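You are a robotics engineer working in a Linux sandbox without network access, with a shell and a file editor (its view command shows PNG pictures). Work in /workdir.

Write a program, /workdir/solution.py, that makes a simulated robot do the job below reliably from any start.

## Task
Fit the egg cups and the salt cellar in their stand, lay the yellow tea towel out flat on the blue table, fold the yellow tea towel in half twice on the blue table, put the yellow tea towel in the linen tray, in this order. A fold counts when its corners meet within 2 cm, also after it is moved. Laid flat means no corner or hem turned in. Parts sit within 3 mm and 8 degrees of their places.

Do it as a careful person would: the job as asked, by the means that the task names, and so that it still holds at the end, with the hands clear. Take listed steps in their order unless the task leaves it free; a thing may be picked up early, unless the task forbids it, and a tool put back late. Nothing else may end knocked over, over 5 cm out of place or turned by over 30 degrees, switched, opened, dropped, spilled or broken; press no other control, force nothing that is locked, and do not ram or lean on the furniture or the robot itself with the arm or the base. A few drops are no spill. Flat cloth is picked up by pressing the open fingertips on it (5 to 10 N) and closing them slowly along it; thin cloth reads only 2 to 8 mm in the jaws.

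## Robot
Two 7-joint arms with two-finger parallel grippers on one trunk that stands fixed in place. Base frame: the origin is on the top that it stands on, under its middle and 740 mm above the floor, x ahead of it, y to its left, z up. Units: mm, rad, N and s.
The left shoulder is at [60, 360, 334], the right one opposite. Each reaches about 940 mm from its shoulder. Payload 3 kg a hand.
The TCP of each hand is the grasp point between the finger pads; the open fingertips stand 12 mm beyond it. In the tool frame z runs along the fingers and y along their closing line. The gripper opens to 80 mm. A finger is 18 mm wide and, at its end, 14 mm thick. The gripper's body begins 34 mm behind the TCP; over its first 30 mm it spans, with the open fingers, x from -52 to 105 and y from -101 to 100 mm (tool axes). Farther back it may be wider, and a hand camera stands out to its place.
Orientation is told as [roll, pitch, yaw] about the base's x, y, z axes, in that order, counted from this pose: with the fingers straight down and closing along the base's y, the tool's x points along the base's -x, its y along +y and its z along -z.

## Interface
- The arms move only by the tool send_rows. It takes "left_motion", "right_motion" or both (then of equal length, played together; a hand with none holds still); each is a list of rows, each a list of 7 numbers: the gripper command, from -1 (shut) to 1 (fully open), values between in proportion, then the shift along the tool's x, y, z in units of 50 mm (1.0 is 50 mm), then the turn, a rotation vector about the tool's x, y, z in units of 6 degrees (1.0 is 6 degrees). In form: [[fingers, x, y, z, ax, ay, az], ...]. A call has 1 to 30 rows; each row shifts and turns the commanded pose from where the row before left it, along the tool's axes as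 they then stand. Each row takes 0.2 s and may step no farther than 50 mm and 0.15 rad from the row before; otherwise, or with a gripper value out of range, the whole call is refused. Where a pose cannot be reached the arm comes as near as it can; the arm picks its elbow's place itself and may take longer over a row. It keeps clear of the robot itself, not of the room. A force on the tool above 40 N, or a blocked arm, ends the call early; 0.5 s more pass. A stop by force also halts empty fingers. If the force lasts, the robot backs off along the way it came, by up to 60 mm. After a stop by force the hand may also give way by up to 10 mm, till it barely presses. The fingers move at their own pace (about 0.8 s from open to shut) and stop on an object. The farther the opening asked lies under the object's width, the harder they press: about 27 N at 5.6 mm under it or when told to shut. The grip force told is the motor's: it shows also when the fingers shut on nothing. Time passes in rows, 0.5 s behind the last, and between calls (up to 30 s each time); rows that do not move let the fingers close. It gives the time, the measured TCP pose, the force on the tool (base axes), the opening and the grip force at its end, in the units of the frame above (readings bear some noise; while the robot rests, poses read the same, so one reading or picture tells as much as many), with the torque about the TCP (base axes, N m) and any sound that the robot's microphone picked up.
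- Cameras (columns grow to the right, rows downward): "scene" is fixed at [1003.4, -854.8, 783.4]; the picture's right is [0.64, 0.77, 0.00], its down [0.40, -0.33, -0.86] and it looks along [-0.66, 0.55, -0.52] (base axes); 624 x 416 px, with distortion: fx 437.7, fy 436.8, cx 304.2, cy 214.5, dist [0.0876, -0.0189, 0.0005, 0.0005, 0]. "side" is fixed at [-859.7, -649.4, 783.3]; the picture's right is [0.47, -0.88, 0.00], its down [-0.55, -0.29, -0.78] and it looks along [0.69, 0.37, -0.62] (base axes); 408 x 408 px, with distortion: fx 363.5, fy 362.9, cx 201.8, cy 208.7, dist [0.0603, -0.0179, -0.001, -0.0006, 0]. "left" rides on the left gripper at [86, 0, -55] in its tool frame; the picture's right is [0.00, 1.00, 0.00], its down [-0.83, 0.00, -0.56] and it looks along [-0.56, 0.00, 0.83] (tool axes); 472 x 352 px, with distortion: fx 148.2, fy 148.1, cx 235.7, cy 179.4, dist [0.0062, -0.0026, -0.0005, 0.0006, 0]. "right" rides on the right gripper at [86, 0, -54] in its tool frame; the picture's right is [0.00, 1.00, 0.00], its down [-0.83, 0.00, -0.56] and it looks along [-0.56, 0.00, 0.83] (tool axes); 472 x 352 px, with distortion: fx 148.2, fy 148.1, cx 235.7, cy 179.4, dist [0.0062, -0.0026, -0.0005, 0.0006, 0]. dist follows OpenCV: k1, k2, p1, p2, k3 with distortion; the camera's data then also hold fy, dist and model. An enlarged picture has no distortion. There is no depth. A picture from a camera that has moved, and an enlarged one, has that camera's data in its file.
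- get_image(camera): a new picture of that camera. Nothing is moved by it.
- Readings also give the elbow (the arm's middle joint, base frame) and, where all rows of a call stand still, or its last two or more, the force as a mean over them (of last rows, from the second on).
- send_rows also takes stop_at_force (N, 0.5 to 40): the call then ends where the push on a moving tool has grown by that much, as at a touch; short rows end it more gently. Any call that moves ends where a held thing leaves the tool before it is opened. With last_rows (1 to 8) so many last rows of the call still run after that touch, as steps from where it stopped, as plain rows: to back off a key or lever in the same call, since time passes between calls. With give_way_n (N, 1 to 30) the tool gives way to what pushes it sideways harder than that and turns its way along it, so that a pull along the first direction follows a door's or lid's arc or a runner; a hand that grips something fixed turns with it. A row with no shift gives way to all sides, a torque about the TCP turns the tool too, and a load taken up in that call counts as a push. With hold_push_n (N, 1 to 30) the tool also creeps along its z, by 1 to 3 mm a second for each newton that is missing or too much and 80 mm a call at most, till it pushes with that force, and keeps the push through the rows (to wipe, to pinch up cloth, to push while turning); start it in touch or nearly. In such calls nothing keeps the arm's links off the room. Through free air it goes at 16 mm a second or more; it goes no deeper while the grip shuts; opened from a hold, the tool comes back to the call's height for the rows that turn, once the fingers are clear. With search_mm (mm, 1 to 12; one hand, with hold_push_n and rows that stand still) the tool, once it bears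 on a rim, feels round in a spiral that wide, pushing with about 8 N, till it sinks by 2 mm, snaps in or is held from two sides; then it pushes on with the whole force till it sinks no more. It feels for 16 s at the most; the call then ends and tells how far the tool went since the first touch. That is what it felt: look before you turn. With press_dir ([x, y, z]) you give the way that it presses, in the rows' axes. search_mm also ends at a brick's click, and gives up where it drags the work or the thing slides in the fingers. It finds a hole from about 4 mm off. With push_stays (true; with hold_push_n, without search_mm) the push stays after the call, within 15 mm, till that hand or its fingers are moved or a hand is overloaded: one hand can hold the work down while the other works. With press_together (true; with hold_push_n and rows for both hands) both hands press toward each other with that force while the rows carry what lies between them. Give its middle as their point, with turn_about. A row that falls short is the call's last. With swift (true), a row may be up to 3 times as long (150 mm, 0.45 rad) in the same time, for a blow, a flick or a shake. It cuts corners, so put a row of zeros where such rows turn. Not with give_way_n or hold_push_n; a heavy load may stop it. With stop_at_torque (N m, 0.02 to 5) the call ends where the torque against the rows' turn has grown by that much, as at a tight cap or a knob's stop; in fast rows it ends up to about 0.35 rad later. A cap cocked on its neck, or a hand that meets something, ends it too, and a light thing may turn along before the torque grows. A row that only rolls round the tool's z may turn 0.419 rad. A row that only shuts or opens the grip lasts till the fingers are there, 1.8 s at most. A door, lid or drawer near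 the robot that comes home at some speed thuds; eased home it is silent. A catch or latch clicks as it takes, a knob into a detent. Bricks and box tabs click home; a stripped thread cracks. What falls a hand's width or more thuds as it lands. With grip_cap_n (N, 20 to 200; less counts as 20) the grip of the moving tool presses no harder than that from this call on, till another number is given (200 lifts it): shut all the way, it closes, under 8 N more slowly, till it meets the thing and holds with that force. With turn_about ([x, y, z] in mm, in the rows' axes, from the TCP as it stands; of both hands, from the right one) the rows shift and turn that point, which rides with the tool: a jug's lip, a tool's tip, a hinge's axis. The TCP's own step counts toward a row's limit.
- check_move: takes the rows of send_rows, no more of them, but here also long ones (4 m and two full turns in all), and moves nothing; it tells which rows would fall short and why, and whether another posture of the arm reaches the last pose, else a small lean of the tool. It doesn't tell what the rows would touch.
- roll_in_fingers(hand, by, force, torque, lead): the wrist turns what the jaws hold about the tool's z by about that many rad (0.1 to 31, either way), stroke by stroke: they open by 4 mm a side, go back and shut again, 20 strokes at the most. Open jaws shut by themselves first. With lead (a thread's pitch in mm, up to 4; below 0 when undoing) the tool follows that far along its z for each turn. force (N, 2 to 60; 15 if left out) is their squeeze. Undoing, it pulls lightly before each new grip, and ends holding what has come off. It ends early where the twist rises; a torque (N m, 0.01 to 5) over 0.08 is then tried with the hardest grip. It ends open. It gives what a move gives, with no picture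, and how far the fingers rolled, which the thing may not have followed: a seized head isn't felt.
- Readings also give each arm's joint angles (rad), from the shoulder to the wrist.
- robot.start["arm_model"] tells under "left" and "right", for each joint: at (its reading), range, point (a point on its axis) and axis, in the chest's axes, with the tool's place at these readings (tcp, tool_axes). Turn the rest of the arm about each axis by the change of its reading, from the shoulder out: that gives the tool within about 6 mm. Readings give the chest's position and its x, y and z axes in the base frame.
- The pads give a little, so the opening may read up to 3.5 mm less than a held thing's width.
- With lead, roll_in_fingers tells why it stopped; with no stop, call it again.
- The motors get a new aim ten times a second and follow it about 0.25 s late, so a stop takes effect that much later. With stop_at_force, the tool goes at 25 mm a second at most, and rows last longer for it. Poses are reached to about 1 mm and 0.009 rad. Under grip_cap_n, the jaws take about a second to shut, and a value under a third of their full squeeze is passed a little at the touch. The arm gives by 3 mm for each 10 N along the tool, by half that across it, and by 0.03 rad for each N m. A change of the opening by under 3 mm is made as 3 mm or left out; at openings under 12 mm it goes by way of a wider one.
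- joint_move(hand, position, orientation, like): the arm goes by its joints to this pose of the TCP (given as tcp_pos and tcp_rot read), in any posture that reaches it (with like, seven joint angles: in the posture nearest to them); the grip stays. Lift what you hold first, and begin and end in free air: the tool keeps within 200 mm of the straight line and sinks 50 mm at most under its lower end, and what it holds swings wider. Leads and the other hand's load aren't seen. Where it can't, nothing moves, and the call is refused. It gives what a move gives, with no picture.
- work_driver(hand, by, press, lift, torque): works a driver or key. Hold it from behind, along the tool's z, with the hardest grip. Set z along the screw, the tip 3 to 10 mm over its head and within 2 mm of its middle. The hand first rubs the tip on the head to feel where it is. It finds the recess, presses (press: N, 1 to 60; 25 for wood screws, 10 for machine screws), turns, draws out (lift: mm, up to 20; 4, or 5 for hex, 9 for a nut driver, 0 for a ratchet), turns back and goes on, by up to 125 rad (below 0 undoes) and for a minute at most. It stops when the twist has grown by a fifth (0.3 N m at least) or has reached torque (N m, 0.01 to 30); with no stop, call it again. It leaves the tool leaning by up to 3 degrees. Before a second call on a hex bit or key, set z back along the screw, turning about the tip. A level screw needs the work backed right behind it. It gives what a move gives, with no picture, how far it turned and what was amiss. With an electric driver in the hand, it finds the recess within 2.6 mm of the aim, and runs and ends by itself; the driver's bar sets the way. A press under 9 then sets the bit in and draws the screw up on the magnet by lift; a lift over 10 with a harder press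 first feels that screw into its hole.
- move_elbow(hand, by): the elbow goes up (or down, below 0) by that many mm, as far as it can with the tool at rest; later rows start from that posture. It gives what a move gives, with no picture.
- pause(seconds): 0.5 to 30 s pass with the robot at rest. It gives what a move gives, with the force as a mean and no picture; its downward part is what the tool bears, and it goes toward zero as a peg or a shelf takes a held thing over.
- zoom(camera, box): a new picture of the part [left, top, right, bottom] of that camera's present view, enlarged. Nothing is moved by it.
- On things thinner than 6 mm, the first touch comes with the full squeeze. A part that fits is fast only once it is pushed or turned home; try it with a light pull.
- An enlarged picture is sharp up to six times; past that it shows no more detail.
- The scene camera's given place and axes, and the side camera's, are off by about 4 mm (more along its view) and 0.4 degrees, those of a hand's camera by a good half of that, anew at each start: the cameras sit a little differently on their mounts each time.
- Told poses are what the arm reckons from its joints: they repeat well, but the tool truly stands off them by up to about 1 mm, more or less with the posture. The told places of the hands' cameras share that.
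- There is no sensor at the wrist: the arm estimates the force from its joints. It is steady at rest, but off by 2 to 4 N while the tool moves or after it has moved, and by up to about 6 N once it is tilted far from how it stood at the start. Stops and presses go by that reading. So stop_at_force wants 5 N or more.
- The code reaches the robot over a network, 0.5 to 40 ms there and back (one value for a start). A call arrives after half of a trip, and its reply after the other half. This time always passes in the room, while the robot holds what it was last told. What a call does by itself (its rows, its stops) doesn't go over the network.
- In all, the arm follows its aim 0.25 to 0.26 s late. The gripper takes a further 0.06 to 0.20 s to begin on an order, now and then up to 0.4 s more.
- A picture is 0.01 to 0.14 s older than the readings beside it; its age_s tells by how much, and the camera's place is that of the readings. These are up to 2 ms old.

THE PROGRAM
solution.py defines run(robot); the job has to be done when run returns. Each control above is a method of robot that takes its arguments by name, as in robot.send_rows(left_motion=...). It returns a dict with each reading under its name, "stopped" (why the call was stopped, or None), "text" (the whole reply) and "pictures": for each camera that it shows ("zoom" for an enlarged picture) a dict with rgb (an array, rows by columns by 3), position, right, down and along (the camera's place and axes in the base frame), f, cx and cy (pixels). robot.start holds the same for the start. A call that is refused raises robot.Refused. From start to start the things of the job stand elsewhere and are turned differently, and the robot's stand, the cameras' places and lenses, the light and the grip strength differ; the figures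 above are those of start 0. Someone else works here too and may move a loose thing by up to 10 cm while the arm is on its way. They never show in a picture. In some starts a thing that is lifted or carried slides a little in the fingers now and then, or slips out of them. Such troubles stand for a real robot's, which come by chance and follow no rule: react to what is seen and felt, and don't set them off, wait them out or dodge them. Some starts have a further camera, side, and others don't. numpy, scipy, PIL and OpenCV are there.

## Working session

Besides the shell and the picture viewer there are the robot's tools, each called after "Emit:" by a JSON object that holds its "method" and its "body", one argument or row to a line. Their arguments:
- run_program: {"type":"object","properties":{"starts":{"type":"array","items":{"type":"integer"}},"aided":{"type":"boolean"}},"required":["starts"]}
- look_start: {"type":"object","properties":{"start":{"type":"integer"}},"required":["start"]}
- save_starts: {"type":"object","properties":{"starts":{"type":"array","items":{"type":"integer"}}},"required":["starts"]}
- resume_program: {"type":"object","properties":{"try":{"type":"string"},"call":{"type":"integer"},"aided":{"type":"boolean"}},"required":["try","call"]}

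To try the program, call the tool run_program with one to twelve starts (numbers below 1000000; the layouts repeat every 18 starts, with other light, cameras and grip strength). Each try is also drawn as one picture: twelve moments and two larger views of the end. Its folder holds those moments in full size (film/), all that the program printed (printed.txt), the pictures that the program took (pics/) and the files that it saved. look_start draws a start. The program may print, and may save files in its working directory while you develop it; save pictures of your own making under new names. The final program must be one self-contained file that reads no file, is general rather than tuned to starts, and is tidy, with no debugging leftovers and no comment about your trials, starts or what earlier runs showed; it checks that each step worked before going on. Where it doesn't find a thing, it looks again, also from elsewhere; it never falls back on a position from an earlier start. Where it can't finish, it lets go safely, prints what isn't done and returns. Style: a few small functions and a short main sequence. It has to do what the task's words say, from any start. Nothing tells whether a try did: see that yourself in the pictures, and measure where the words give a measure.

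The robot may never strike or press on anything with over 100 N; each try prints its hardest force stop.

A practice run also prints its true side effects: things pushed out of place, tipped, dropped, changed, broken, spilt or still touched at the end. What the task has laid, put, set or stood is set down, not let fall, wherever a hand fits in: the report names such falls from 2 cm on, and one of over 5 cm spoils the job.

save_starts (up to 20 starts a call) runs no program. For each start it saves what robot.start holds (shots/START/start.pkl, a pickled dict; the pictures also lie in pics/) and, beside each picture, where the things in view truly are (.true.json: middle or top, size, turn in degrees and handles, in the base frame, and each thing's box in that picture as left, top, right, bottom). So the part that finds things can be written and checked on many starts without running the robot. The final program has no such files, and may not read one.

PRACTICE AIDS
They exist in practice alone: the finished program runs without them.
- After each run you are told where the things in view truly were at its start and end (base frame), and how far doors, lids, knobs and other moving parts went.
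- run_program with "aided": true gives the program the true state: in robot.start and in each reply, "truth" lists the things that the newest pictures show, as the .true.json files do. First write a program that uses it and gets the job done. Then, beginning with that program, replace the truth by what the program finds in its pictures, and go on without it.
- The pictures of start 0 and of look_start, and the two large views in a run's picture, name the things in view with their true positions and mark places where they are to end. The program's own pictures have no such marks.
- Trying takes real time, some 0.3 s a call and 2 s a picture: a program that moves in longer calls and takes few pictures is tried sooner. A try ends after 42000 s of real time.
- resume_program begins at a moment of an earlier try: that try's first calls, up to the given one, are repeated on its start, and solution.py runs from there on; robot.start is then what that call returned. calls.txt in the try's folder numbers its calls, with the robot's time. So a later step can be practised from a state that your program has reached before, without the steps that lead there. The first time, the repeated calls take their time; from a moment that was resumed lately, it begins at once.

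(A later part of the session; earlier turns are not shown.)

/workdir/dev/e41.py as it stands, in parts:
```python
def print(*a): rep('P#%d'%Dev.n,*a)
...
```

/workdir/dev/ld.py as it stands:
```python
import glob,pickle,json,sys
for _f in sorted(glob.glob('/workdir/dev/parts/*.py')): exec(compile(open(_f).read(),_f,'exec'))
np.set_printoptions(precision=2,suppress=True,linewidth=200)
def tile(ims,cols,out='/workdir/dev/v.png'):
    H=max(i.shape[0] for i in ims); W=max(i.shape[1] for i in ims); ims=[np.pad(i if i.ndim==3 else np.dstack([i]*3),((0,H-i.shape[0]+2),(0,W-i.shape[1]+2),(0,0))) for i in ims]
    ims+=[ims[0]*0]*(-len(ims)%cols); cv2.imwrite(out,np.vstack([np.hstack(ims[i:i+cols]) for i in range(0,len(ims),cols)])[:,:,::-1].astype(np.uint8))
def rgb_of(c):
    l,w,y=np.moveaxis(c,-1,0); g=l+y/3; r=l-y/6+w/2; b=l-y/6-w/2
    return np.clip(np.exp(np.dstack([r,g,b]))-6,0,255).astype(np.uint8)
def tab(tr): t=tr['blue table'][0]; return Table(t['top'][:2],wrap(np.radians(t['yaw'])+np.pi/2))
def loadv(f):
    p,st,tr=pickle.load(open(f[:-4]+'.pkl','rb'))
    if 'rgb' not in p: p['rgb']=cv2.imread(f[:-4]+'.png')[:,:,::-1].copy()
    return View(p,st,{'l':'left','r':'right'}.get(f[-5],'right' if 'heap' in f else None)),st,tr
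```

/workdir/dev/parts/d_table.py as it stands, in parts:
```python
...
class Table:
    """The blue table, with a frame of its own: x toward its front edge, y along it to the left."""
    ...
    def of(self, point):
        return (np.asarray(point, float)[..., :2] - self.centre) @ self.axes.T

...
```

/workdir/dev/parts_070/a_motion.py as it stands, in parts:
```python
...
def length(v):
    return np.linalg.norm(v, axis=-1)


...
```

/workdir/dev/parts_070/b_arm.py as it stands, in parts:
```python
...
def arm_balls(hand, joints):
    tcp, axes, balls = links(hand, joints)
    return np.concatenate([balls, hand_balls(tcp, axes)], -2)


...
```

```bash
cd /workdir/dev; cat e41.py e30.py e48.py e45.py resume.py build.sh lg.sh; cat trace.py clothdev.py | head -150
```

```text
def print(*a): rep('P#%d'%Dev.n,*a)
_fs=fill_stand
def fill_stand(rig,T):
    try: _fs(rig,T)
    except Trouble as e: rep('PARTS FAILED'); T.stand=true_stand(); rest(rig,T,'left')
SURVEYS=7
def stack(): c=tc(); c=c[np.argsort(c[:,2])]; return 'G%d x%s y%s z%s'%(max(eval(gaps())),S(c[:,0]-c[0,0]),S(c[:,1]-c[0,1]),S(c[:,2]))
_fo2=fold_once
def fold_once(rig,T,p):
    Dev.trace=1
    try: return _fo2(rig,T,p)
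    except Trouble: Dev.trace=0; raise
_fa2=fold_again
def fold_again(rig,T,p):
    try: p=_fa2(rig,T,p)
    except Trouble: Dev.trace=0; raise
    finally: rep('F2',stack())
    close_ups(rig,T,'corner')
    return p
watch('load_tray',lambda *a: (setattr(Dev,'trace',0),rep('LD',stack())))
class Enough(BaseException): pass
_c3=Rig.call
def capped(self,name,**k):
    if Dev.n==CAP: rep('CAP'); Dev.n+=1; raise KeyError('cap')
    return _c3(self,name,**k)
Rig.call=capped; CAP=1100
ROUNDS=4
watch('towel_in_tray',lambda p,v,T: rep('intray',sizes(p),'m%d'%p.misfit(IN_TRAY),S(abs(p.points).max(0))))
watch('empty_tray'); watch('check_tray',lambda r,rig,T: rep('CHECK',max(eval(gaps()))))
_run=run
@guarded
def run(robot):
    _run(robot); rig=Rig(robot); snap(rig,'end',Dev.table.tray[0],0,220); tell('END',gaps(),'t',int(Dev.time))
_dc=Rig.call
def dc(self,name,**k):
    r=_dc(self,name,**k); Dev.time=r.get('t',getattr(Dev,'time',0)); return r
Rig.call=dc
watch('take_right_edge',lambda r,rig,*a: rep('grips',rig.width('left'),rig.width('right')))
_tp=take_part; Dev.takes=0
def take_part(rig,part,reach):
    _tp(rig,part,reach); Dev.takes+=1
    if START%3==0 and Dev.takes==(2,5,3,4)[START//3%4]:
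        h=reach.hand; p=rig.aim[h].copy(); q=p.copy(); q[2]-=35; q[4:]+=0.7*heading(p[3])*(-1 if p[4:]@heading(p[3])>.1 else 1)
        rig.move({h:[q]}); rig.grip([h],75.); rig.go({h:[p]}); rig.grip([h],0.); rep('FORCED DROP',part.kind.name[-3:]); check_part(rig,h)
def stack(): c=tc(); return 'G%d x%s y%s z%s'%(max(eval(gaps())),S(c[:,0]),S(c[:,1]),S(c[:,2]))
def print(*a): rep('P#%d'%Dev.n,*a)
watch('take_right_edge',lambda r,rig,*a: rep('grips',rig.width('left'),rig.width('right'),stack()))
watch('hang_over_edge',lambda r,rig,*a: (snap(rig,'lhang',(430,100),130,200),rep('hang',stack())))
watch('twice_folded',lambda r,rig,*a: rep('F2',stack(),sizes(r)))

@guarded
def run(robot):
    rig,T=resumed(robot); rig.camera_error=dict(left=np.array([-4.2,.1]),right=np.array([1.7,1.]))
    fold_again(rig,T,towel_on_table(rig,T)); load_tray(rig,T); snap(rig,'loaded',T.tray[0],0,220); rep('LD',stack()); check_tray(rig,T); rep('END',stack())
ONCE_FOLDED, TWICE_FOLDED = np.array([219.0, 357.0]), np.array([205.0, 182.0])
watch('grip_edge',lambda r,rig,*a: rep('F',S(rig.force('left')),S(rig.force('right'))))
watch('pinch',lambda r,rig,*a,**k: rep('pin',stack()))
def variant():
    try:
        f='/workdir/dev/var.txt'; v=open(f).read().split('\n'); open(f,'w').write('\n'.join(v[1:])); rep('VAR',v[0]); return eval('dict(%s)'%v[0])
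    except Exception as e: rep('novar',repr(e)); return {}
def resumed(robot):
    rig=Rig(robot); L=START%18
    T=Dev.table=Table((210,-100),0) if L in(2,4,6,8,11,13,16,17) else Table((290,134),-np.pi/4) if L in(0,5,7,15) else Table((290,205),-np.pi/4)
    P=robot.start.setdefault('pictures',{})
    for c in('scene','left','right'):
        if c not in P: P[c]=rig.call('get_image',camera=c)['pictures'][c]
    r=true_tray(T) if 'linen tray inside' in Dev.truth else TRAY_ASIDE; T.tray=(r[:2],r[2]); T.stand=true_stand(); rig.opening={h:0. if rig.state[h+'_grip_force']>5 else rig.width(h) for h in HANDS}
    return rig,T
#!/bin/bash
cd /workdir/dev; cat parts/*.py devlib.py "$@" > ../solution.py; python3 -m py_compile ../solution.py; date
#!/bin/bash
# lg.sh run start from to [keep-q]
awk -v a="#$3" -v b="#$(($4+1))" '$1==a{p=1} $1==b{p=0} p' ../runs/$1_start$2/log.txt | grep -v '^   C\|^>> travel\|^corners\|^\[\[' | sed -E "s/send_rows t [0-9.]* //; s/joint_mov t [0-9.]*/J/; s/ e\[[^]]*\]//g; $([ -z "$5" ] && echo 's/ q\[[^]]*\]//g;') s/([0-9]{2})\.[0-9]([] ])/\1\2/g" | cut -c1-${6:-200}
_c2=Rig.call
def traced(self,name,**k):
    r=_c2(self,name,**k)
    if getattr(Dev,'trace',0) and name=='send_rows': log('   C',S(tc()))
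    return r
Rig.call=traced
def true_tray(T):
    if 'linen tray inside' not in Dev.truth: return np.r_[T.tray]
    t=Dev.truth['linen tray inside'][0]; return np.r_[T.of(t['top']),wrap(np.radians(t["yaw"])-T.angle+np.pi/2,T.tray[1] if T.tray else 0.7,np.pi)]
def sizes(p): c=p.corners; return S([length(c[i]-c[i-1]) for i in range(4)])
def w_survey(p,rig,T,hands=HANDS,*a,**k):
    c=tc()
    if len(hands)<2: return
    if p.area>.8*TOWEL.prod():
        k=[np.argmin(length(c[:,:2]-x)) for x in p.corners]; log('corners',S(c))
        rep('F#%d'%Dev.n,'z'+S(c[k,2]),'off'+S(length(c[k,:2]-p.corners)),'tip'+S(length(p.tips-p.corners)),'m%d'%p.misfit(TOWEL),'FLAT'*bool(p.is_flat()))
    else: rep('sv#%d'%Dev.n,'A%.2f'%(p.area/TOWEL.prod()),*([sizes(p),'m%d'%min(p.misfit(TWICE_FOLDED),p.misfit(ONCE_FOLDED))] if 'fold' in Dev.tag or 'load' in Dev.tag else []))
watch('survey',w_survey)
watch('pinch',lambda r,rig,T,spots,*a,**k: rep('p'+Dev.tag.replace('pinch_','')[:3],*['%s%s/%d'%(h[0],rig.width(h),rig.state[h+'_grip_force']) if rig.width(h)>1.2 else h[0]+'X' for h in spots]))
watch('stretch',lambda r,*a: rep('span',int(r)))
_pt=pinch_tip
def pinch_tip(rig,T,h,p,tip,*a):
    log('tip',S(tip)); rep('e%d a%d'%(length(tc()[:,:2]-tip).min(),np.degrees(p.angles[length(p.edge-tip).argmin()]))); return _pt(rig,T,h,p,tip,*a)
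watch('pinch_tip'); watch('press_corners',lambda r,*a: r and rep('ramp')); watch('lay_out',lambda r,rig,T,i: rep('in' if i else 'out'))
watch('see_tray',lambda r,rig,T: log('tray',S(np.r_[T.tray]*[1,1,57.3]),'err',F1((np.r_[T.tray]-true_tray(T))*[1,1,57.3])))
watch('slide_tray',lambda r,rig,T,*a: rep('tray #%d'%Dev.n,S(true_tray(T)*[1,1,57.3])))
watch('check_cameras',lambda r,rig,T: rep('cam',*[F1(rig.camera_error[h]) for h in HANDS]))
def w_pm(rig,T,p):
    c=tc()[:,:2]; m=[(c[i]+c[i-1])/2 for i in range(4)]; log('mid err',F1(nearest(np.array(m),p.near)-p.near),F1(nearest(np.array(m),p.far)-p.far)); return _pm(rig,T,p)
_pm=pinch_middle; pinch_middle=w_pm
def close_ups(rig,T,tag):
    old=Dev.tag; Dev.tag=tag; c=tc()
    m=c.mean(0)[:2]; h=min(HANDS,key=lambda h: length(T.of(rig.aim[h])-m))
    if rig.aim[h][2]>200: look(rig,h,square(T.at(m),50,8))
    Dev.tag=old
_fo=fold_once
def fold_once(rig,T,p):
    try: return _fo(rig,T,p)
    finally: rep('FOLD1',S(sorted(eval(gaps()))[:2])); log(S(tc()))
watch('load_tray',lambda r,rig,T: (snap(rig,'loaded',T.tray[0],0,220),0))
for n in 'fetch_towel hold_corners hold_long_edge pinch_corners pinch_middle take_right_edge hang_over_edge grip_edge fold_once fold_again drop_towel'.split(): watch(n)
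watch('flatten',lambda r,rig,*a: snap(rig,'flat'))
_ft=find_table
def find_table(rig): Dev.table=_ft(rig); return Dev.table
```

```bash
cd /workdir/dev; ./lg.sh 077 189 458 463 q 330; echo; ./lg.sh 077 181 875 876 q 330; echo; grep -n "blocked\|force" ../runs/077_start188/log.txt | cut -c1-220 | head; tr '\n' '|' < ../runs/077_start188/rep.txt | cut -c1-2500
```

```text
#458 l [-65 220 35 -90 0.2 -11] F[-1,-1,0] w4.2/9.4 q[-0.05,0.23,-0.05,2.76,0.45,0.33,-2.89] r [-64 19 35 -0.4 -11 12] F[1,0,1] w4.2/38 q[1.55,0.74,-0.23,1.93,0.79,0.27,1.44] 
#459 l [-65 220 34 -90 0.2 -11] F[0,0,-1] w30.0/0.1 q[-0.05,0.24,-0.05,2.76,0.45,0.33,-2.89] r [-64 18 35 -0.4 -11 12] F[1,1,1] w63.5/0.0 q[1.55,0.74,-0.23,1.93,0.79,0.27,1.44] 
#460 l [-64 220 87 -90 0.2 -11] F[0,2,-1] w30.0/0.0 q[-0.02,0.03,-0.12,2.8,0.28,0.48,-2.75] r [-64 19 87 -0.4 -11 12] F[1,0,1] w63.5/0.0 q[1.61,0.62,-0.31,1.98,0.71,0.34,1.51] stopped in row 6 (left hand): the arm was blocked (arm near the other arm); the commanded 
#461 l [-64 220 90 -90 0.2 -11] F[0,4,-1] w30.0/0.1 q[-0.02,0.02,-0.12,2.81,0.27,0.49,-2.74] r [-64 19 90 -0.4 -11 12] F[-1,0,2] w63.5/0.0 q[1.61,0.62,-0.31,1.99,0.71,0.34,1.51] stopped in row 2 (left hand): the arm was blocked (arm near the other arm); the commanded 
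#462 l [-64 220 92 -90 0.2 -11] F[0,2,0] w30.0/0.0 q[-0.02,0.01,-0.12,2.81,0.26,0.5,-2.74] r [-64 18 92 -0.4 -11 12] F[0,2,1] w63.5/0.1 q[1.61,0.61,-0.32,1.99,0.7,0.34,1.52] stopped in row 2 (left hand): the arm was blocked (arm near the other arm); the commanded 
REP P#462 Beginning again with the towel, because stopped in row 2 (left hand): the arm was blocked (arm near the other arm); the commanded pose is now the measured one
>> drop_towel
#463 l [-64 220 92 -90 0.2 -11] F[0,2,0] w40.3/0.0 q[-0.02,0.01,-0.12,2.81,0.26,0.5,-2.74] 

#875 l [-64 225 94 -90 -0.1 -11] F[-4,-1,0] w30.0/0.1 q[-0.02,0.02,-0.14,2.79,0.24,0.51,-2.74] r [-65 20 91 -0.3 -11 12] F[-1,1,1] w63.8/0.0 q[1.61,0.62,-0.32,1.97,0.7,0.35,1.52] stopped in row 2 (left hand): the arm was blocked (arm near the other arm); the commanded 
#876 l [-64 225 96 -90 -0.1 -11] F[-4,-2,1] w30.0/0.0 q[-0.02,0.01,-0.14,2.79,0.24,0.51,-2.73] r [-64 19 93 -0.3 -11 12] F[0,2,0] w63.8/0.0 q[1.61,0.62,-0.32,1.97,0.7,0.35,1.52] stopped in row 2 (left hand): the arm was blocked (arm near the other arm); the commanded 
REP P#876 Beginning again with the towel, because stopped in row 2 (left hand): the arm was blocked (arm near the other arm); the commanded pose is now the measured one
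>> drop_towel

129:#72 send_rows t 147.4 r [180.3 -49.8 45.2 209.8 -19.0 -11.0] F[1,-2,3] w43.4/27.3 q[0.6,0.34,-0.05,2.47,0.04,0.72,-3.15] e[213,-261,605] stopped in row 6 (right hand): the force on the tool changed by as much as was 
201:#108 send_rows t 216.4 r [240.2 -281.4 59.0 120.1 -5.6 10.2] F[-1,0,1] w43.9/26.8 q[-0.34,0.24,0.24,2.64,0.28,0.41,-2.48] e[209,-393,623] stopped in row 6 (right hand): the force on the tool changed by as much as was
207:#112 send_rows t 219.8 r [239.7 -282.3 59.7 119.7 -5.5 10.2] F[-1,1,0] w43.9/26.7 q[-0.35,0.23,0.24,2.64,0.29,0.41,-2.47] e[209,-393,623] stopped in row 6 (right hand): the force on the tool changed by as much as was
213:#116 send_rows t 223.1 r [241.4 -281.0 60.2 120.1 -5.6 10.2] F[1,0,0] w43.9/27.2 q[-0.35,0.24,0.24,2.63,0.28,0.41,-2.47] e[209,-393,623] stopped in row 6 (right hand): the force on the tool changed by as much as was 
333:#180 send_rows t 294.5 r [267.1 -327.5 69.6 74.8 -3.2 -11.1] F[-1,-1,2] w22.4/27.3 q[-0.9,0.33,0.68,2.54,-0.89,0.53,-0.73] e[201,-456,612] stopped in row 7 (right hand): the force on the tool changed by as much as wa
460:#264 send_rows t 449.1 l [189.2 351.7 369.8 -89.8 -4.3 0.8] F[0,-3,0] w2.9/22.7 q[0.46,-0.58,-0.11,2.52,-0.05,1.28,-1.19] e[-30,414,643] r [190.7 -153.1 369.2 90.0 -4.9 -0.4] F[0,2,2] w3.1/27.3 q[0.33,-0.59,-0.05,2.5
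552:#329 send_rows t 559.4 l [170.4 326.6 324.7 -89.9 0.2 8.3] F[0,0,-1] w2.6/18.1 q[0.95,-0.64,-0.43,2.62,-0.4,1.22,-0.8] e[14,484,633] r [215.6 -92.3 325.0 96.6 0.3 0.2] F[-1,-1,1] w2.6/27.0 q[0.41,-0.46,-0.0,2.56,0.0,
553:REP P#329 Beginning again with the towel, because stopped in row 7 (left hand): the arm was blocked (forearm on something outside); the commanded pose is now the measured one
670:#406 send_rows t 684.2 l [199.1 329.1 388.1 -90.3 -0.0 -0.1] F[0,-4,0] w2.6/18.2 q[0.65,-0.59,-0.23,2.48,-0.13,1.24,-1.07] e[-17,442,641] r [199.3 -128.7 389.9 90.2 -1.2 -0.4] F[-2,4,2] w1.8/26.9 q[0.34,-0.58,0.0,2.4
781:#487 send_rows t 795.4 l [19.8 321.9 17.6 -86.9 0.0 27.0] F[2,-1,2] w44.2/0.0 q[0.26,0.25,0.46,2.9,-0.96,0.57,0.16] e[196,287,622] r [49.3 -151.6 16.6 93.1 3.5 -34.8] F[-2,0,3] w43.9/0.1 q[0.18,0.28,0.43,2.88,-1.13,0
survey #5 t14 True stand [1,-4] seated 0 c3 c4 c3 c7 s4|P#12 Looking again, because the part is not in the fingers|survey #18 t47 True stand [0,-4] seated 0 c3 c3 c4 c4 s3|seat #38 r p0.2 1 off 1 z34|P#50 Looking again, because the part is not in the fingers|survey #56 t109 True stand [0,-4] seated 1 c3 c5 s3 cL11|lie cup [278,-316] 0.85 err [-1,2,5] h-84 rise 16/22|set_down #74 r p0.4|survey #80 t162 True stand [0,-4] seated 1 c3 c3 c4 s3|P#87 Looking again, because the part is not in the fingers|survey #93 t191 True stand [1,-5] seated 1 c3 c3 c5 s3|seat #123 r p0.2 2 off 0 z34|seat #143 r p0.0 3 off 0 z34|seat #163 r p0.2 4 off 1 z34|seat #183 r p0.2 5 off 1 z43|survey #185 t300 True stand [4,-6] seated 5|tray #199 [179,511,0]|pfet r3.1/22|sv#230 A0.32|e44 a130|ptip l2.9/22|e18 a90|ptip r3.1/26|span 504|sv#273 A0.60|e5 a102|ptip l2.6/18|e3 a98|ptip r2.6/18|span 580|e2 a96|ptip r2.6/26|P#329 Beginning again with the towel, because stopped in row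 7 (left hand): the arm was blocked (forearm on something outside); the commanded pose is now the measured one|tray #340 [186,511,0]|sv#345 A0.36|e4 a109|ptip l2.6/17|e4 a109|ptip r2.1/19|span 580|e2 a108|ptip r1.8/27|span 457|in|F#416 z[19,1,1,1] off[19,9,3,12] tip[4,12,4,10] m40 |cam [-1.2,-2.0] [-1.2,2.4]|pcor l2.1/26 rX|pcor r2.1/27|span 496|out|F#459 z[1,1,1,3] off[5,10,3,5] tip[4,11,4,5] m13 |ramp|F#477 z[1,1,1,1] off[3,5,3,4] tip[3,5,3,4] m13 |!62 N  #487 pinch_corners|!65 N  #488 pinch_corners|!49 N  #489 pinch_corners|pcor l2.6/17 r2.3/27|span 496|in|F#509 z[1,1,1,3] off[10,4,3,4] tip[12,6,4,4] m2 |ramp|F#527 z[1,1,1,3] off[3,3,3,4] tip[6,7,5,5] m3 FLAT|pmid l2.6/19 r2.6/17|sv#553 A0.46 [360,228,361,225] m3|FOLD1 [5,5]|ptak lX|sv#571 A0.46|ptak l2.1/27|grips 2.1 3.1|sv#600 A0.22 [172,222,180,217] m7|F2 G17 x[0,3,4,-2] y[0,-4,-2,-4] z[-9,-9,6,7]|tray #614 [8,95,90]|sv#618 A0.22 [171,223,179,217] m7|ptak l4.9/8|grips 4.9 7.3|LD G14 x[0,4,7,4] y[0,3,6,11] z[6,10,11,13]|intray [181,255,182,250] m4 [136,115]|P#647 Beginning again with the towel, because the towel does not lie folded within the tray|intray [182,255,182,250] m4 [134,115]|pemp l2.3/21|tray #680 [169,511,1]|sv#685 A0.19|e75 a154|ptip l2.6/27|sv#714 A0.28|e6 a119|ptip l2.9/24|e0 a106|ptip r2.6/16|span 580|e0 a102|ptip r1.8/18|span 470|in|F#785 z[1,1,1,1] off[22,5,2,3] tip[29,2,3,3] m6 |cam [-1.7,-2.2] [-1.1,2.8]|pcor l2.6/17 r2.6/27|span 496|out|F#816 z[1,6,1,1] off[11,4,6,0] tip[13,4,5,1] m5 |ramp|F#836 z[1,5,1,1] off[7,3,14,2] tip[8,3,12,3] m3 |!
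```

```bash
cd /workdir/dev; ./lg.sh 077 188 325 329 q 420; tr '\n' '|' < ../runs/077_start188/rep.txt | cut -c2500-4200; echo; cat t31.py; cat devlib.py | head -90
```

```text
#325 r [276 -16 14 119 -1.1 -0.7] F[-2,0,9] w3.4/27 q[0.47,0.5,0.03,2.38,-0.05,0.28,-1.55] 
#326 r [275 -17 14 119 -1.4 -0.6] F[-1,-2,4] w2.6/27 q[0.47,0.49,0.03,2.39,-0.05,0.29,-1.55] 
#327 r [275 -17 52 119 -1.3 -0.6] F[1,0,1] w2.6/26 q[0.45,0.38,0.04,2.42,-0.04,0.37,-1.55] 
REP ptip r2.6/26
>> lay_out
#328 l [65 374 88 -89 0.0 39] F[1,1,0] w2.6/18 q[0.95,-0.04,-0.26,2.92,-0.7,0.88,-0.25] r [276 -16 89 119 -0.3 -0.0] F[1,0,0] w2.6/26 q[0.44,0.28,0.06,2.44,-0.04,0.42,-1.56] 
#329 l [170 326 324 -89 0.2 8.3] F[0,0,-1] w2.6/18 q[0.95,-0.64,-0.43,2.62,-0.4,1.22,-0.8] r [215 -92 325 96 0.3 0.2] F[-1,-1,1] w2.6/27 q[0.41,-0.46,-0.0,2.56,0.0,1.03,-1.27] stopped in row 7 (left hand): the arm was blocked (forearm on something outside); the comm
REP P#329 Beginning again with the towel, because stopped in row 7 (left hand): the arm was blocked (forearm on something outside); the commanded pose is now the measured one
>> drop_towel
!43 N  #845 pinch_corners|!46 N  #846 pinch_corners|!54 N  #847 pinch_corners|pcor l2.6/18 r2.6/18|span 496|in|F#866 z[1,1,1,6] off[31,8,4,3] tip[17,8,3,3] m13 |!40 N  #880 press_corners|ramp|F#886 z[1,1,1,6] off[25,9,3,1] tip[12,7,5,3] m8 |pcor l2.3/19 r2.6/23|span 495|out|F#909 z[1,1,1,3] off[42,9,8,5] tip[23,10,7,4] m6 |ramp|F#929 z[1,1,1,3] off[42,23,17,2] tip[23,9,11,5] m4 |!40 N  #937 pinch_corners|!75 N  #938 pinch_corners|!54 N  #939 pinch_corners|pcor l4.2/26 r2.6/18|span 496|in|F#958 z[2,1,1,6] off[46,11,4,6] tip[20,8,6,6] m9 |!40 N  #972 press_corners|ramp|F#979 z[2,1,1,4] off[57,10,4,3] tip[29,8,5,1] m9 |pcor l2.1/26 r2.6/27|span 496|in|F#1005 z[7,7,6,12] off[18,48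,5,18] tip[3,35,8,9] m15 |pcor lX r2.3/26|pcor lX|pcor lX|F#1055 z[7,4,1,12] off[21,49,9,19] tip[2,35,11,9] m24 |!51 N  #1063 pinch_corners|!44 N  #1064 pinch_corners|!47 N  #1067 pinch_corners|pcor l2.6/18 r3.1/22|span 496|in|F#1085 z[6,6,1,3] off[23,49,5,29] tip[1,34,7,13] m16 |pcor l1.3/27 r2.6/23|CAP|tray #1115 [104,316,-7]|EXC #1115 KeyError('cap') ['run', 'put_towel_away', 'g', 'flatten', 'g', 'lay_out', 'g', 'stretch', 'move', 'dc', 'capped']|

from ld import *
import sys,glob,re,pickle,util
for s in sys.argv[2:]:
    R=f'/workdir/runs/{sys.argv[1]}_start{s}/'; T=tab({t['name']:[t] for t in util.truth(int(s)%18)}); last=None; print('==',s)
    for m in re.finditer(r'^#(\d+) (s\d+_\S*)$|^REP (P#.*|PARTS.*|seat.*|set_down.*|survey.*|!.*)$',open(R+'log.txt').read(),re.M):
        if m[3]:
            print('  ',m[3][:90].replace('Looking again, because ',''))
            if m[3].startswith('PARTS'): break
            continue
        tr=pickle.load(open(R+m[2]+'.pkl','rb'))[2]
        P=[('%s%d,%d,%d'%(n[0] if n[1]!='l' else 's',*T.of(t['centre']),t['centre'][2]),np.array(t['centre'])) for n in('egg cup stand','banded egg cup','blue salt cellar') for t in tr.get(n,[])]
        new=[n for n,p in P if last is None or min(length(p-q) for _,q in last)>6]; last=P if last is None else last+P
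        if new: print(m[1],m[2][4:14],*new)
        if 'tray' in m[2]: break

# ======================= development only
import os, time, builtins, traceback, pickle
np.set_printoptions(precision=1, suppress=True, linewidth=200, formatter={'float': lambda v: '%.1f' % v, 'int': lambda v: '%d' % v})
def log(*a):
    with open('log.txt', 'a') as f: builtins.print(*a, file=f)
def rep(*a):
    log('REP',*a)
    with open('rep.txt','a') as f: builtins.print(*a,file=f)
def S(a): return str(np.round(np.asarray(a,float)).astype(int).tolist()).replace(' ','')
try: START = int(os.getcwd().split('start')[-1])
except Exception: START = 0
VAR = START // 18
class Dev:
    truth = {}; n = 0; t0 = time.time(); k = 0; tag = ''; table = None; cams = {}
def note_truth(r):
    for name in {t['name'] for t in r.get('truth') or []}:
        Dev.truth[name] = [t for t in r['truth'] if t['name'] == name]
_call = Rig.call
def dev_call(self, name, **k):
    t = time.time(); r = _call(self, name, **k); note_truth(r); Dev.n += 1
    if name == 'check_move':
        if 'short' in r['text']: log('#%d' % Dev.n, 'check', r['text'][:260].replace('\n', ' | '))
    elif name in ('zoom','get_image'):
        p=next(iter(r['pictures'].values())) if name=='get_image' else r['pictures']['zoom']; Dev.k+=1; f='s%02d_%s_%s'%(Dev.k,Dev.tag,k['camera'][0])
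        cv2.imwrite(f+'.png',np.ascontiguousarray(p['rgb'][:,:,::-1])); log('#%d'%Dev.n,f)
        pickle.dump(({a:b for a,b in p.items() if a!='rgb'},{a:b for a,b in self.state.items() if a not in('pictures','truth')},dict(Dev.truth)),open(f+'.pkl','wb'))
    elif 'left_tcp_pos' in r:
        hs = [h for h in HANDS if h + '_motion' in k or k.get('hand') == h] or list(HANDS); T=Dev.table
        def P(h):
            m=self.measured(h); return np.r_[T.of(m),m[2],np.degrees(m[3]-T.angle),np.degrees(m[4:]@T.axes.T)] if T else np.r_[m[:3],np.degrees(m[3:])]
        log('#%d' % Dev.n, name[:9], 't', r['t'], *['%s %s F%s w%s/%s q%s e%s' % (h[0], P(h), S(r[h + '_wrist_force']), r[h + '_width'], r[h + '_grip_force'], str([round(float(v), 2) for v in r[h + '_joint angles']]).replace(' ', ''), S(r[h + '_elbow'])) for h in hs],
            (r['stopped'] or '')[:90], *[(a, r[a]) for a in r if name!='move_elbow' and any(w in a for w in('reach','short','sound','heard'))])
        if r['stopped'] and 'its limit' in r['stopped']: rep('!%s #%d'%(r['stopped'].split(' at ')[1][:5],Dev.n),Dev.tag)
    return r
Rig.call = dev_call
def snap(rig, tag, xy=(190,100), z=0, r=380, cam='scene'):
    old=Dev.tag; Dev.tag=tag
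    if cam not in Dev.cams: Dev.cams[cam] = rig.robot.start['pictures'].get(cam) or rig.call('get_image', camera=cam)['pictures'][cam]
    p = Dev.cams[cam]; d = np.r_[Dev.table.at(xy),z] - p['position']; z = d @ p['along']; u = p['f'] * (d @ p['right']) / z + p['cx']; v = p['f'] * (d @ p['down']) / z + p['cy']; w = p['f'] * r / z
    H, W = p['rgb'].shape[:2]; w=min(w,W/2); u=np.clip(u,w,W-w); v=np.clip(v,w*H/W,H-w*H/W)
    rig.call('zoom', camera=cam, box=[float(u - w), float(v - w * H / W), float(u + w), float(v + w * H / W)]); Dev.tag=old
def guarded(f):
    def run(robot):
        note_truth(robot.start)
        try: f(robot)
        except Exception as e:
            log(traceback.format_exc()); rep('EXC #%d'%Dev.n, repr(e)[:150], [x.name for x in traceback.extract_tb(e.__traceback__)][2:])
        log('REAL', int(time.time() - Dev.t0))
    return run
def true_table():
    t=Dev.truth['blue table'][0]; Dev.table=Table(t['top'][:2],wrap(np.radians(t['yaw'])+np.pi/2)); return Dev.table
def tw(): return Dev.truth['yellow tea towel'][0]
def tc(): c=np.array(tw()['own_corners']); return np.c_[Dev.table.of(c),c[:,2]]
def tell(tag,*more):
    if 'yellow tea towel' not in Dev.truth: return rep(tag,*more)
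    c=tc(); rep(tag,'#%d'%Dev.n,tw()['lies_open'],'top',int(tw()['top_z']),S([length(c[i]-c[i-1]) for i in range(4)]),*more); log('corners',S(c))
def gaps(): c=tc(); return S([length(c[i]-c[j]) for i,j in((0,3),(1,2),(0,1),(2,3),(0,2),(1,3))])
def watch(name,after=None):
    f=globals()[name]
    def g(*a,**k):
        old=Dev.tag; Dev.tag=name if name not in('survey','towel_on_table','pinch','stretch') else old; log('>>',name)
        try: r=f(*a,**k)
        finally: Dev.tag=old
        if after: after(r,*a,**k)
        return r
    globals()[name]=g
```

```bash
cd /workdir/dev; sed -e "s/if 'tray' in m\[2\]: break/pass/" t31.py > t47.py; python3 t47.py 077 188 | tail -22 | cut -c1-200
```

```text
175 refit_stan s272,-339,124
178 seat_part_ s272,-337,61
183 refit_stan s272,-337,43
   seat #183 r p0.2 5 off 1 z43
   survey #185 t300 True stand [4,-6] seated 5
   P#329 Beginning again with the towel, because stopped in row 7 (left hand): the arm was bl
   !62 N  #487 pinch_corners
   !65 N  #488 pinch_corners
   !49 N  #489 pinch_corners
   P#647 Beginning again with the towel, because the towel does not lie folded within the tra
   !43 N  #845 pinch_corners
   !46 N  #846 pinch_corners
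   !54 N  #847 pinch_corners
   !40 N  #880 press_corners
   !40 N  #937 pinch_corners
   !75 N  #938 pinch_corners
   !54 N  #939 pinch_corners
   !40 N  #972 press_corners
   !51 N  #1063 pinch_corners
   !44 N  #1064 pinch_corners
   !47 N  #1067 pinch_corners
1106 _see_tray_ b275,-389,32 b131,-745,19
```

```bash
cd /workdir/dev; ./lg.sh 077 188 483 491 "" 260; echo; ./lg.sh 077 188 934 940 "" 260; grep -h '^![4-9]' ../runs/077_start*/rep.txt | awk '{print $NF}' | sort | uniq -c; cat t30.py
```

```text
#483 l [19 324 18 -86 -0.1 27] F[2,1,1] w49.9/0.2 r [48 -152 17 93 3.6 -34] F[0,0,3] w49.9/0.0 
#484 l [19 323 16 -86 -0.1 27] F[0,-1,6] w49.9/0.2 r [48 -152 16 93 3.5 -34] F[-1,1,2] w49.9/0.2 
#485 l [19 323 15 -86 -0.2 27] F[0,1,9] w50.2/0.2 r [48 -152 16 93 3.5 -34] F[-1,0,6] w49.9/0.1 
#486 l [19 323 15 -86 -0.2 27] F[0,1,9] w50.2/0.4 r [48 -152 16 93 3.5 -34] F[-2,-1,10] w49.9/0.1 
#487 l [19 321 17 -86 0.0 27] F[2,-1,2] w44.2/0.0 r [49 -151 16 93 3.5 -34] F[-2,0,3] w43.9/0.1 stopped in row 1 (left hand): the force on the tool passed its limit at 62 N (the readings
REP !62 N  #487 pinch_corners
#488 l [19 322 16 -86 -0.3 27] F[0,0,4] w41.9/0.0 r [49 -151 16 93 3.5 -34] F[-1,-1,2] w43.9/0.0 stopped in row 1 (left hand): the force on the tool passed its limit at 65 N (the readings
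REP !65 N  #488 pinch_corners
#489 l [20 322 16 -86 -0.2 26] F[-1,0,21] w3.1/3.7 r [49 -151 16 93 3.6 -34] F[-2,0,3] w3.1/2.9 stopped in row 7 (left hand): the force on the tool passed its limit at 49 N (the readings
REP !49 N  #489 pinch_corners
#490 l [20 321 16 -86 -0.1 26] F[-1,-3,24] w3.1/4.0 r [49 -151 16 93 3.6 -34] F[-2,0,3] w3.1/3.2 
#491 l [19 321 17 -86 -0.2 26] F[1,0,1] w3.1/3.5 r [49 -151 16 93 3.6 -34] F[-2,0,2] w3.1/3.1 

#934 l [58 334 18 -93 2.8 23] F[0,0,0] w49.9/0.1 r [31 -143 19 86 -0.8 -34] F[-1,0,1] w49.9/0.1 
#935 l [58 334 17 -93 2.8 23] F[0,0,1] w49.9/0.1 r [31 -143 17 86 -0.8 -34] F[0,0,1] w49.9/0.1 
#936 l [58 334 17 -93 2.6 23] F[1,0,2] w49.9/0.1 r [31 -143 16 86 -0.7 -34] F[0,1,5] w50.2/0.5 
#937 l [58 333 16 -93 2.2 23] F[0,-2,10] w49.9/0.0 r [31 -142 17 86 -0.6 -34] F[-1,1,4] w49.9/0.0 stopped in row 4 (right hand): the force on the tool passed its limit at 40 N (the reading
REP !40 N  #937 pinch_corners
#938 l [59 333 17 -93 2.5 23] F[2,1,0] w4.2/27 r [31 -142 16 87 -0.4 -34] F[-2,1,1] w3.1/4.6 stopped in row 8 (right hand): the force on the tool passed its limit at 75 N (the reading
REP !75 N  #938 pinch_corners
#939 l [59 332 17 -93 2.5 23] F[1,0,2] w4.2/26 r [31 -142 16 86 -0.7 -34] F[-2,1,8] w3.1/4.6 stopped in row 3 (right hand): the force on the tool passed its limit at 54 N (the reading
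REP !54 N  #939 pinch_corners
#940 l [59 332 17 -93 2.5 23] F[2,0,2] w4.2/26 r [31 -141 16 86 -0.7 -34] F[-2,0,2] w2.9/3.6 
      7 fetch_towel
      1 fold_again
     48 pinch_corners
     19 pinch_middle
      6 pinch_tip
      5 press_corners
import sys,re,glob,numpy as np,collections
R=[]
for d in sorted(glob.glob('/workdir/runs/06[5]_start*')+glob.glob('/workdir/runs/057_start*')+glob.glob('/workdir/runs/051_start*')):
    T=open(d+'/log.txt').read()
    for m in re.finditer(r'>> pinch\n(.*?)REP (p\S*) ([^\n]*)',T,re.S):
        L=[l for l in m[1].split('\n') if re.match(r'#\d+ send',l)]
        if len(L)>40: continue
        for h in 'lr':
            if not re.search(r'(^| )%s[\dX]'%h,m[3]): continue
            ok=h+'X' not in m[3]
            S=[(re.search(r' %s \[(\S+) (\S+) (\S+) (\S+) (\S+) (\S+)\] F\[(\S+),(\S+),(\S+)\] w([\d.]+)'%h,l),l) for l in L]; S=[(g,l) for g,l in S if g]
            if not S: continue
            w0=float(S[0][0][10]); k=next((i for i,(g,l) in enumerate(S) if float(g[10])<w0-3),None)
            if not k: continue
            sp=[int(x[1]) for g,l in S for x in [re.search(r'\(%s\w+ hand\): the force on the tool passed its limit at (\d+)'%h,l)] if x]
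            g=S[k-1][0]; R.append((m[2],h,np.hypot(float(g[5]),float(g[6])),int(g[9])-int(S[0][0][9]),max(sp,default=0),ok,float(g[1]),k))
print(len(R))
for name,f in [('lean<10',lambda r:r[2]<10),('lean>10',lambda r:r[2]>=10)]:
    for lo,hi in((-9,2),(3,4),(5,6),(7,8),(9,11),(12,99)):
        X=[r for r in R if f(r) and lo<=r[3]<=hi and r[0]!='pfol']
        if X: print(name,lo,hi,len(X),'spike %.2f'%np.mean([r[4]>0 for r in X]),'>57 %.2f'%np.mean([r[4]>57 for r in X]),'ok %.2f'%np.mean([r[5] for r in X]))
for lo,hi in((-99,60),(60,200),(200,999)):
  for l in(0,1):
    X=[r for r in R if lo<=r[6]<hi and (r[2]>10)==l]
    if X: print('x',lo,hi,l,len(X),'spike %.2f'%np.mean([r[4]>0 for r in X]),'>57 %.2f'%np.mean([r[4]>57 for r in X]),'ok %.2f'%np.mean([r[5] for r in X]))
X=[r for r in R if r[4]]; print('ok after spike',np.mean([r[5] for r in X]),np.histogram([r[4] for r in X],range(40,101,10))[0])
```

```bash
cd /workdir/dev; sed -i "s#sorted(glob.glob('/workdir/runs/06\[5\]_start\*')+#sorted(glob.glob('/workdir/runs/07[017]_start*')+glob.glob('/workdir/runs/06[5]_start*')+#" t30.py; python3 t30.py; cat ../runs/0[567]*_start*/rep.txt | grep '^![0-9]' | awk '{print int(substr($1,2)/10)*10}' | sort -n | uniq -c | tr '\n' ' '
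```

```text
1091
lean<10 -9 2 88 spike 0.43 >57 0.19 ok 0.82
lean<10 3 4 223 spike 0.06 >57 0.01 ok 0.89
lean<10 5 6 407 spike 0.04 >57 0.01 ok 0.90
lean<10 7 8 182 spike 0.05 >57 0.02 ok 0.90
lean<10 9 11 44 spike 0.11 >57 0.05 ok 0.93
lean<10 12 99 13 spike 0.46 >57 0.15 ok 0.92
lean>10 -9 2 28 spike 0.39 >57 0.14 ok 0.93
lean>10 3 4 2 spike 0.50 >57 0.00 ok 0.50
lean>10 5 6 4 spike 0.00 >57 0.00 ok 1.00
lean>10 7 8 10 spike 0.50 >57 0.30 ok 0.90
lean>10 9 11 22 spike 0.73 >57 0.36 ok 0.95
lean>10 12 99 3 spike 1.00 >57 0.67 ok 1.00
x -99 60 0 193 spike 0.29 >57 0.10 ok 0.98
x -99 60 1 52 spike 0.56 >57 0.27 ok 0.94
x 60 200 0 215 spike 0.07 >57 0.01 ok 0.97
x 60 200 1 14 spike 0.36 >57 0.21 ok 1.00
x 200 999 0 614 spike 0.03 >57 0.01 ok 0.84
x 200 999 1 3 spike 0.67 >57 0.00 ok 0.33
ok after spike 0.952 [31 54 27  9  4  0]
    101 40     106 50      38 60      10 70       4 80 
```

```bash
cd /workdir/dev; cat ld.py; cat > t48.py <<'E'
from ld import *
T=Table((290,205),-np.pi/4)
for l,r in (([-0.05,0.24,-0.05,2.76,0.45,0.33,-2.89],[1.55,0.74,-0.23,1.93,0.79,0.27,1.44]),([-0.02,0.01,-0.12,2.81,0.26,0.5,-2.74],[1.61,0.61,-0.32,1.99,0.7,0.34,1.52])):
    a,b=arm_balls('left',np.array(l)),arm_balls('right',np.array(r))
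    d=length(a[:,None,:3]-b[None,:,:3])-a[:,3:]-b[:,3]
    for k in np.argsort(d.ravel())[:4]: i,j=np.unravel_index(k,d.shape); print(i,j,int(d[i,j]),T.of(a[i]).round(),int(a[i,2]),T.of(b[j]).round(),int(b[j,2]))
E
python3 t48.py
```

```text
import glob,pickle,json,sys
for _f in sorted(glob.glob('/workdir/dev/parts/*.py')): exec(compile(open(_f).read(),_f,'exec'))
np.set_printoptions(precision=2,suppress=True,linewidth=200)
def tile(ims,cols,out='/workdir/dev/v.png'):
    H=max(i.shape[0] for i in ims); W=max(i.shape[1] for i in ims); ims=[np.pad(i if i.ndim==3 else np.dstack([i]*3),((0,H-i.shape[0]+2),(0,W-i.shape[1]+2),(0,0))) for i in ims]
    ims+=[ims[0]*0]*(-len(ims)%cols); cv2.imwrite(out,np.vstack([np.hstack(ims[i:i+cols]) for i in range(0,len(ims),cols)])[:,:,::-1].astype(np.uint8))
def rgb_of(c):
    l,w,y=np.moveaxis(c,-1,0); g=l+y/3; r=l-y/6+w/2; b=l-y/6-w/2
    return np.clip(np.exp(np.dstack([r,g,b]))-6,0,255).astype(np.uint8)
def tab(tr): t=tr['blue table'][0]; return Table(t['top'][:2],wrap(np.radians(t['yaw'])+np.pi/2))
def loadv(f):
    p,st,tr=pickle.load(open(f[:-4]+'.pkl','rb'))
    if 'rgb' not in p: p['rgb']=cv2.imread(f[:-4]+'.png')[:,:,::-1].copy()
    return View(p,st,{'l':'left','r':'right'}.get(f[-5],'right' if 'heap' in f else None)),st,tr
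0 10 28 [-220. -100.] 334 [-109. -153.] 317
0 11 34 [-220. -100.] 334 [-113. -110.] 231
11 25 64 [-16. 155.] 256 [-44.  47.] 161
20 19 69 [-66. 192.] 90 [-55.  67.] 107
0 11 14 [-222. -102.] 334 [-102. -114.] 287
0 10 47 [-222. -102.] 334 [ -97. -165.] 368
11 25 53 [-32. 146.] 316 [-38.  49.] 222
20 19 65 [-66. 189.] 149 [-49.  70.] 168
```

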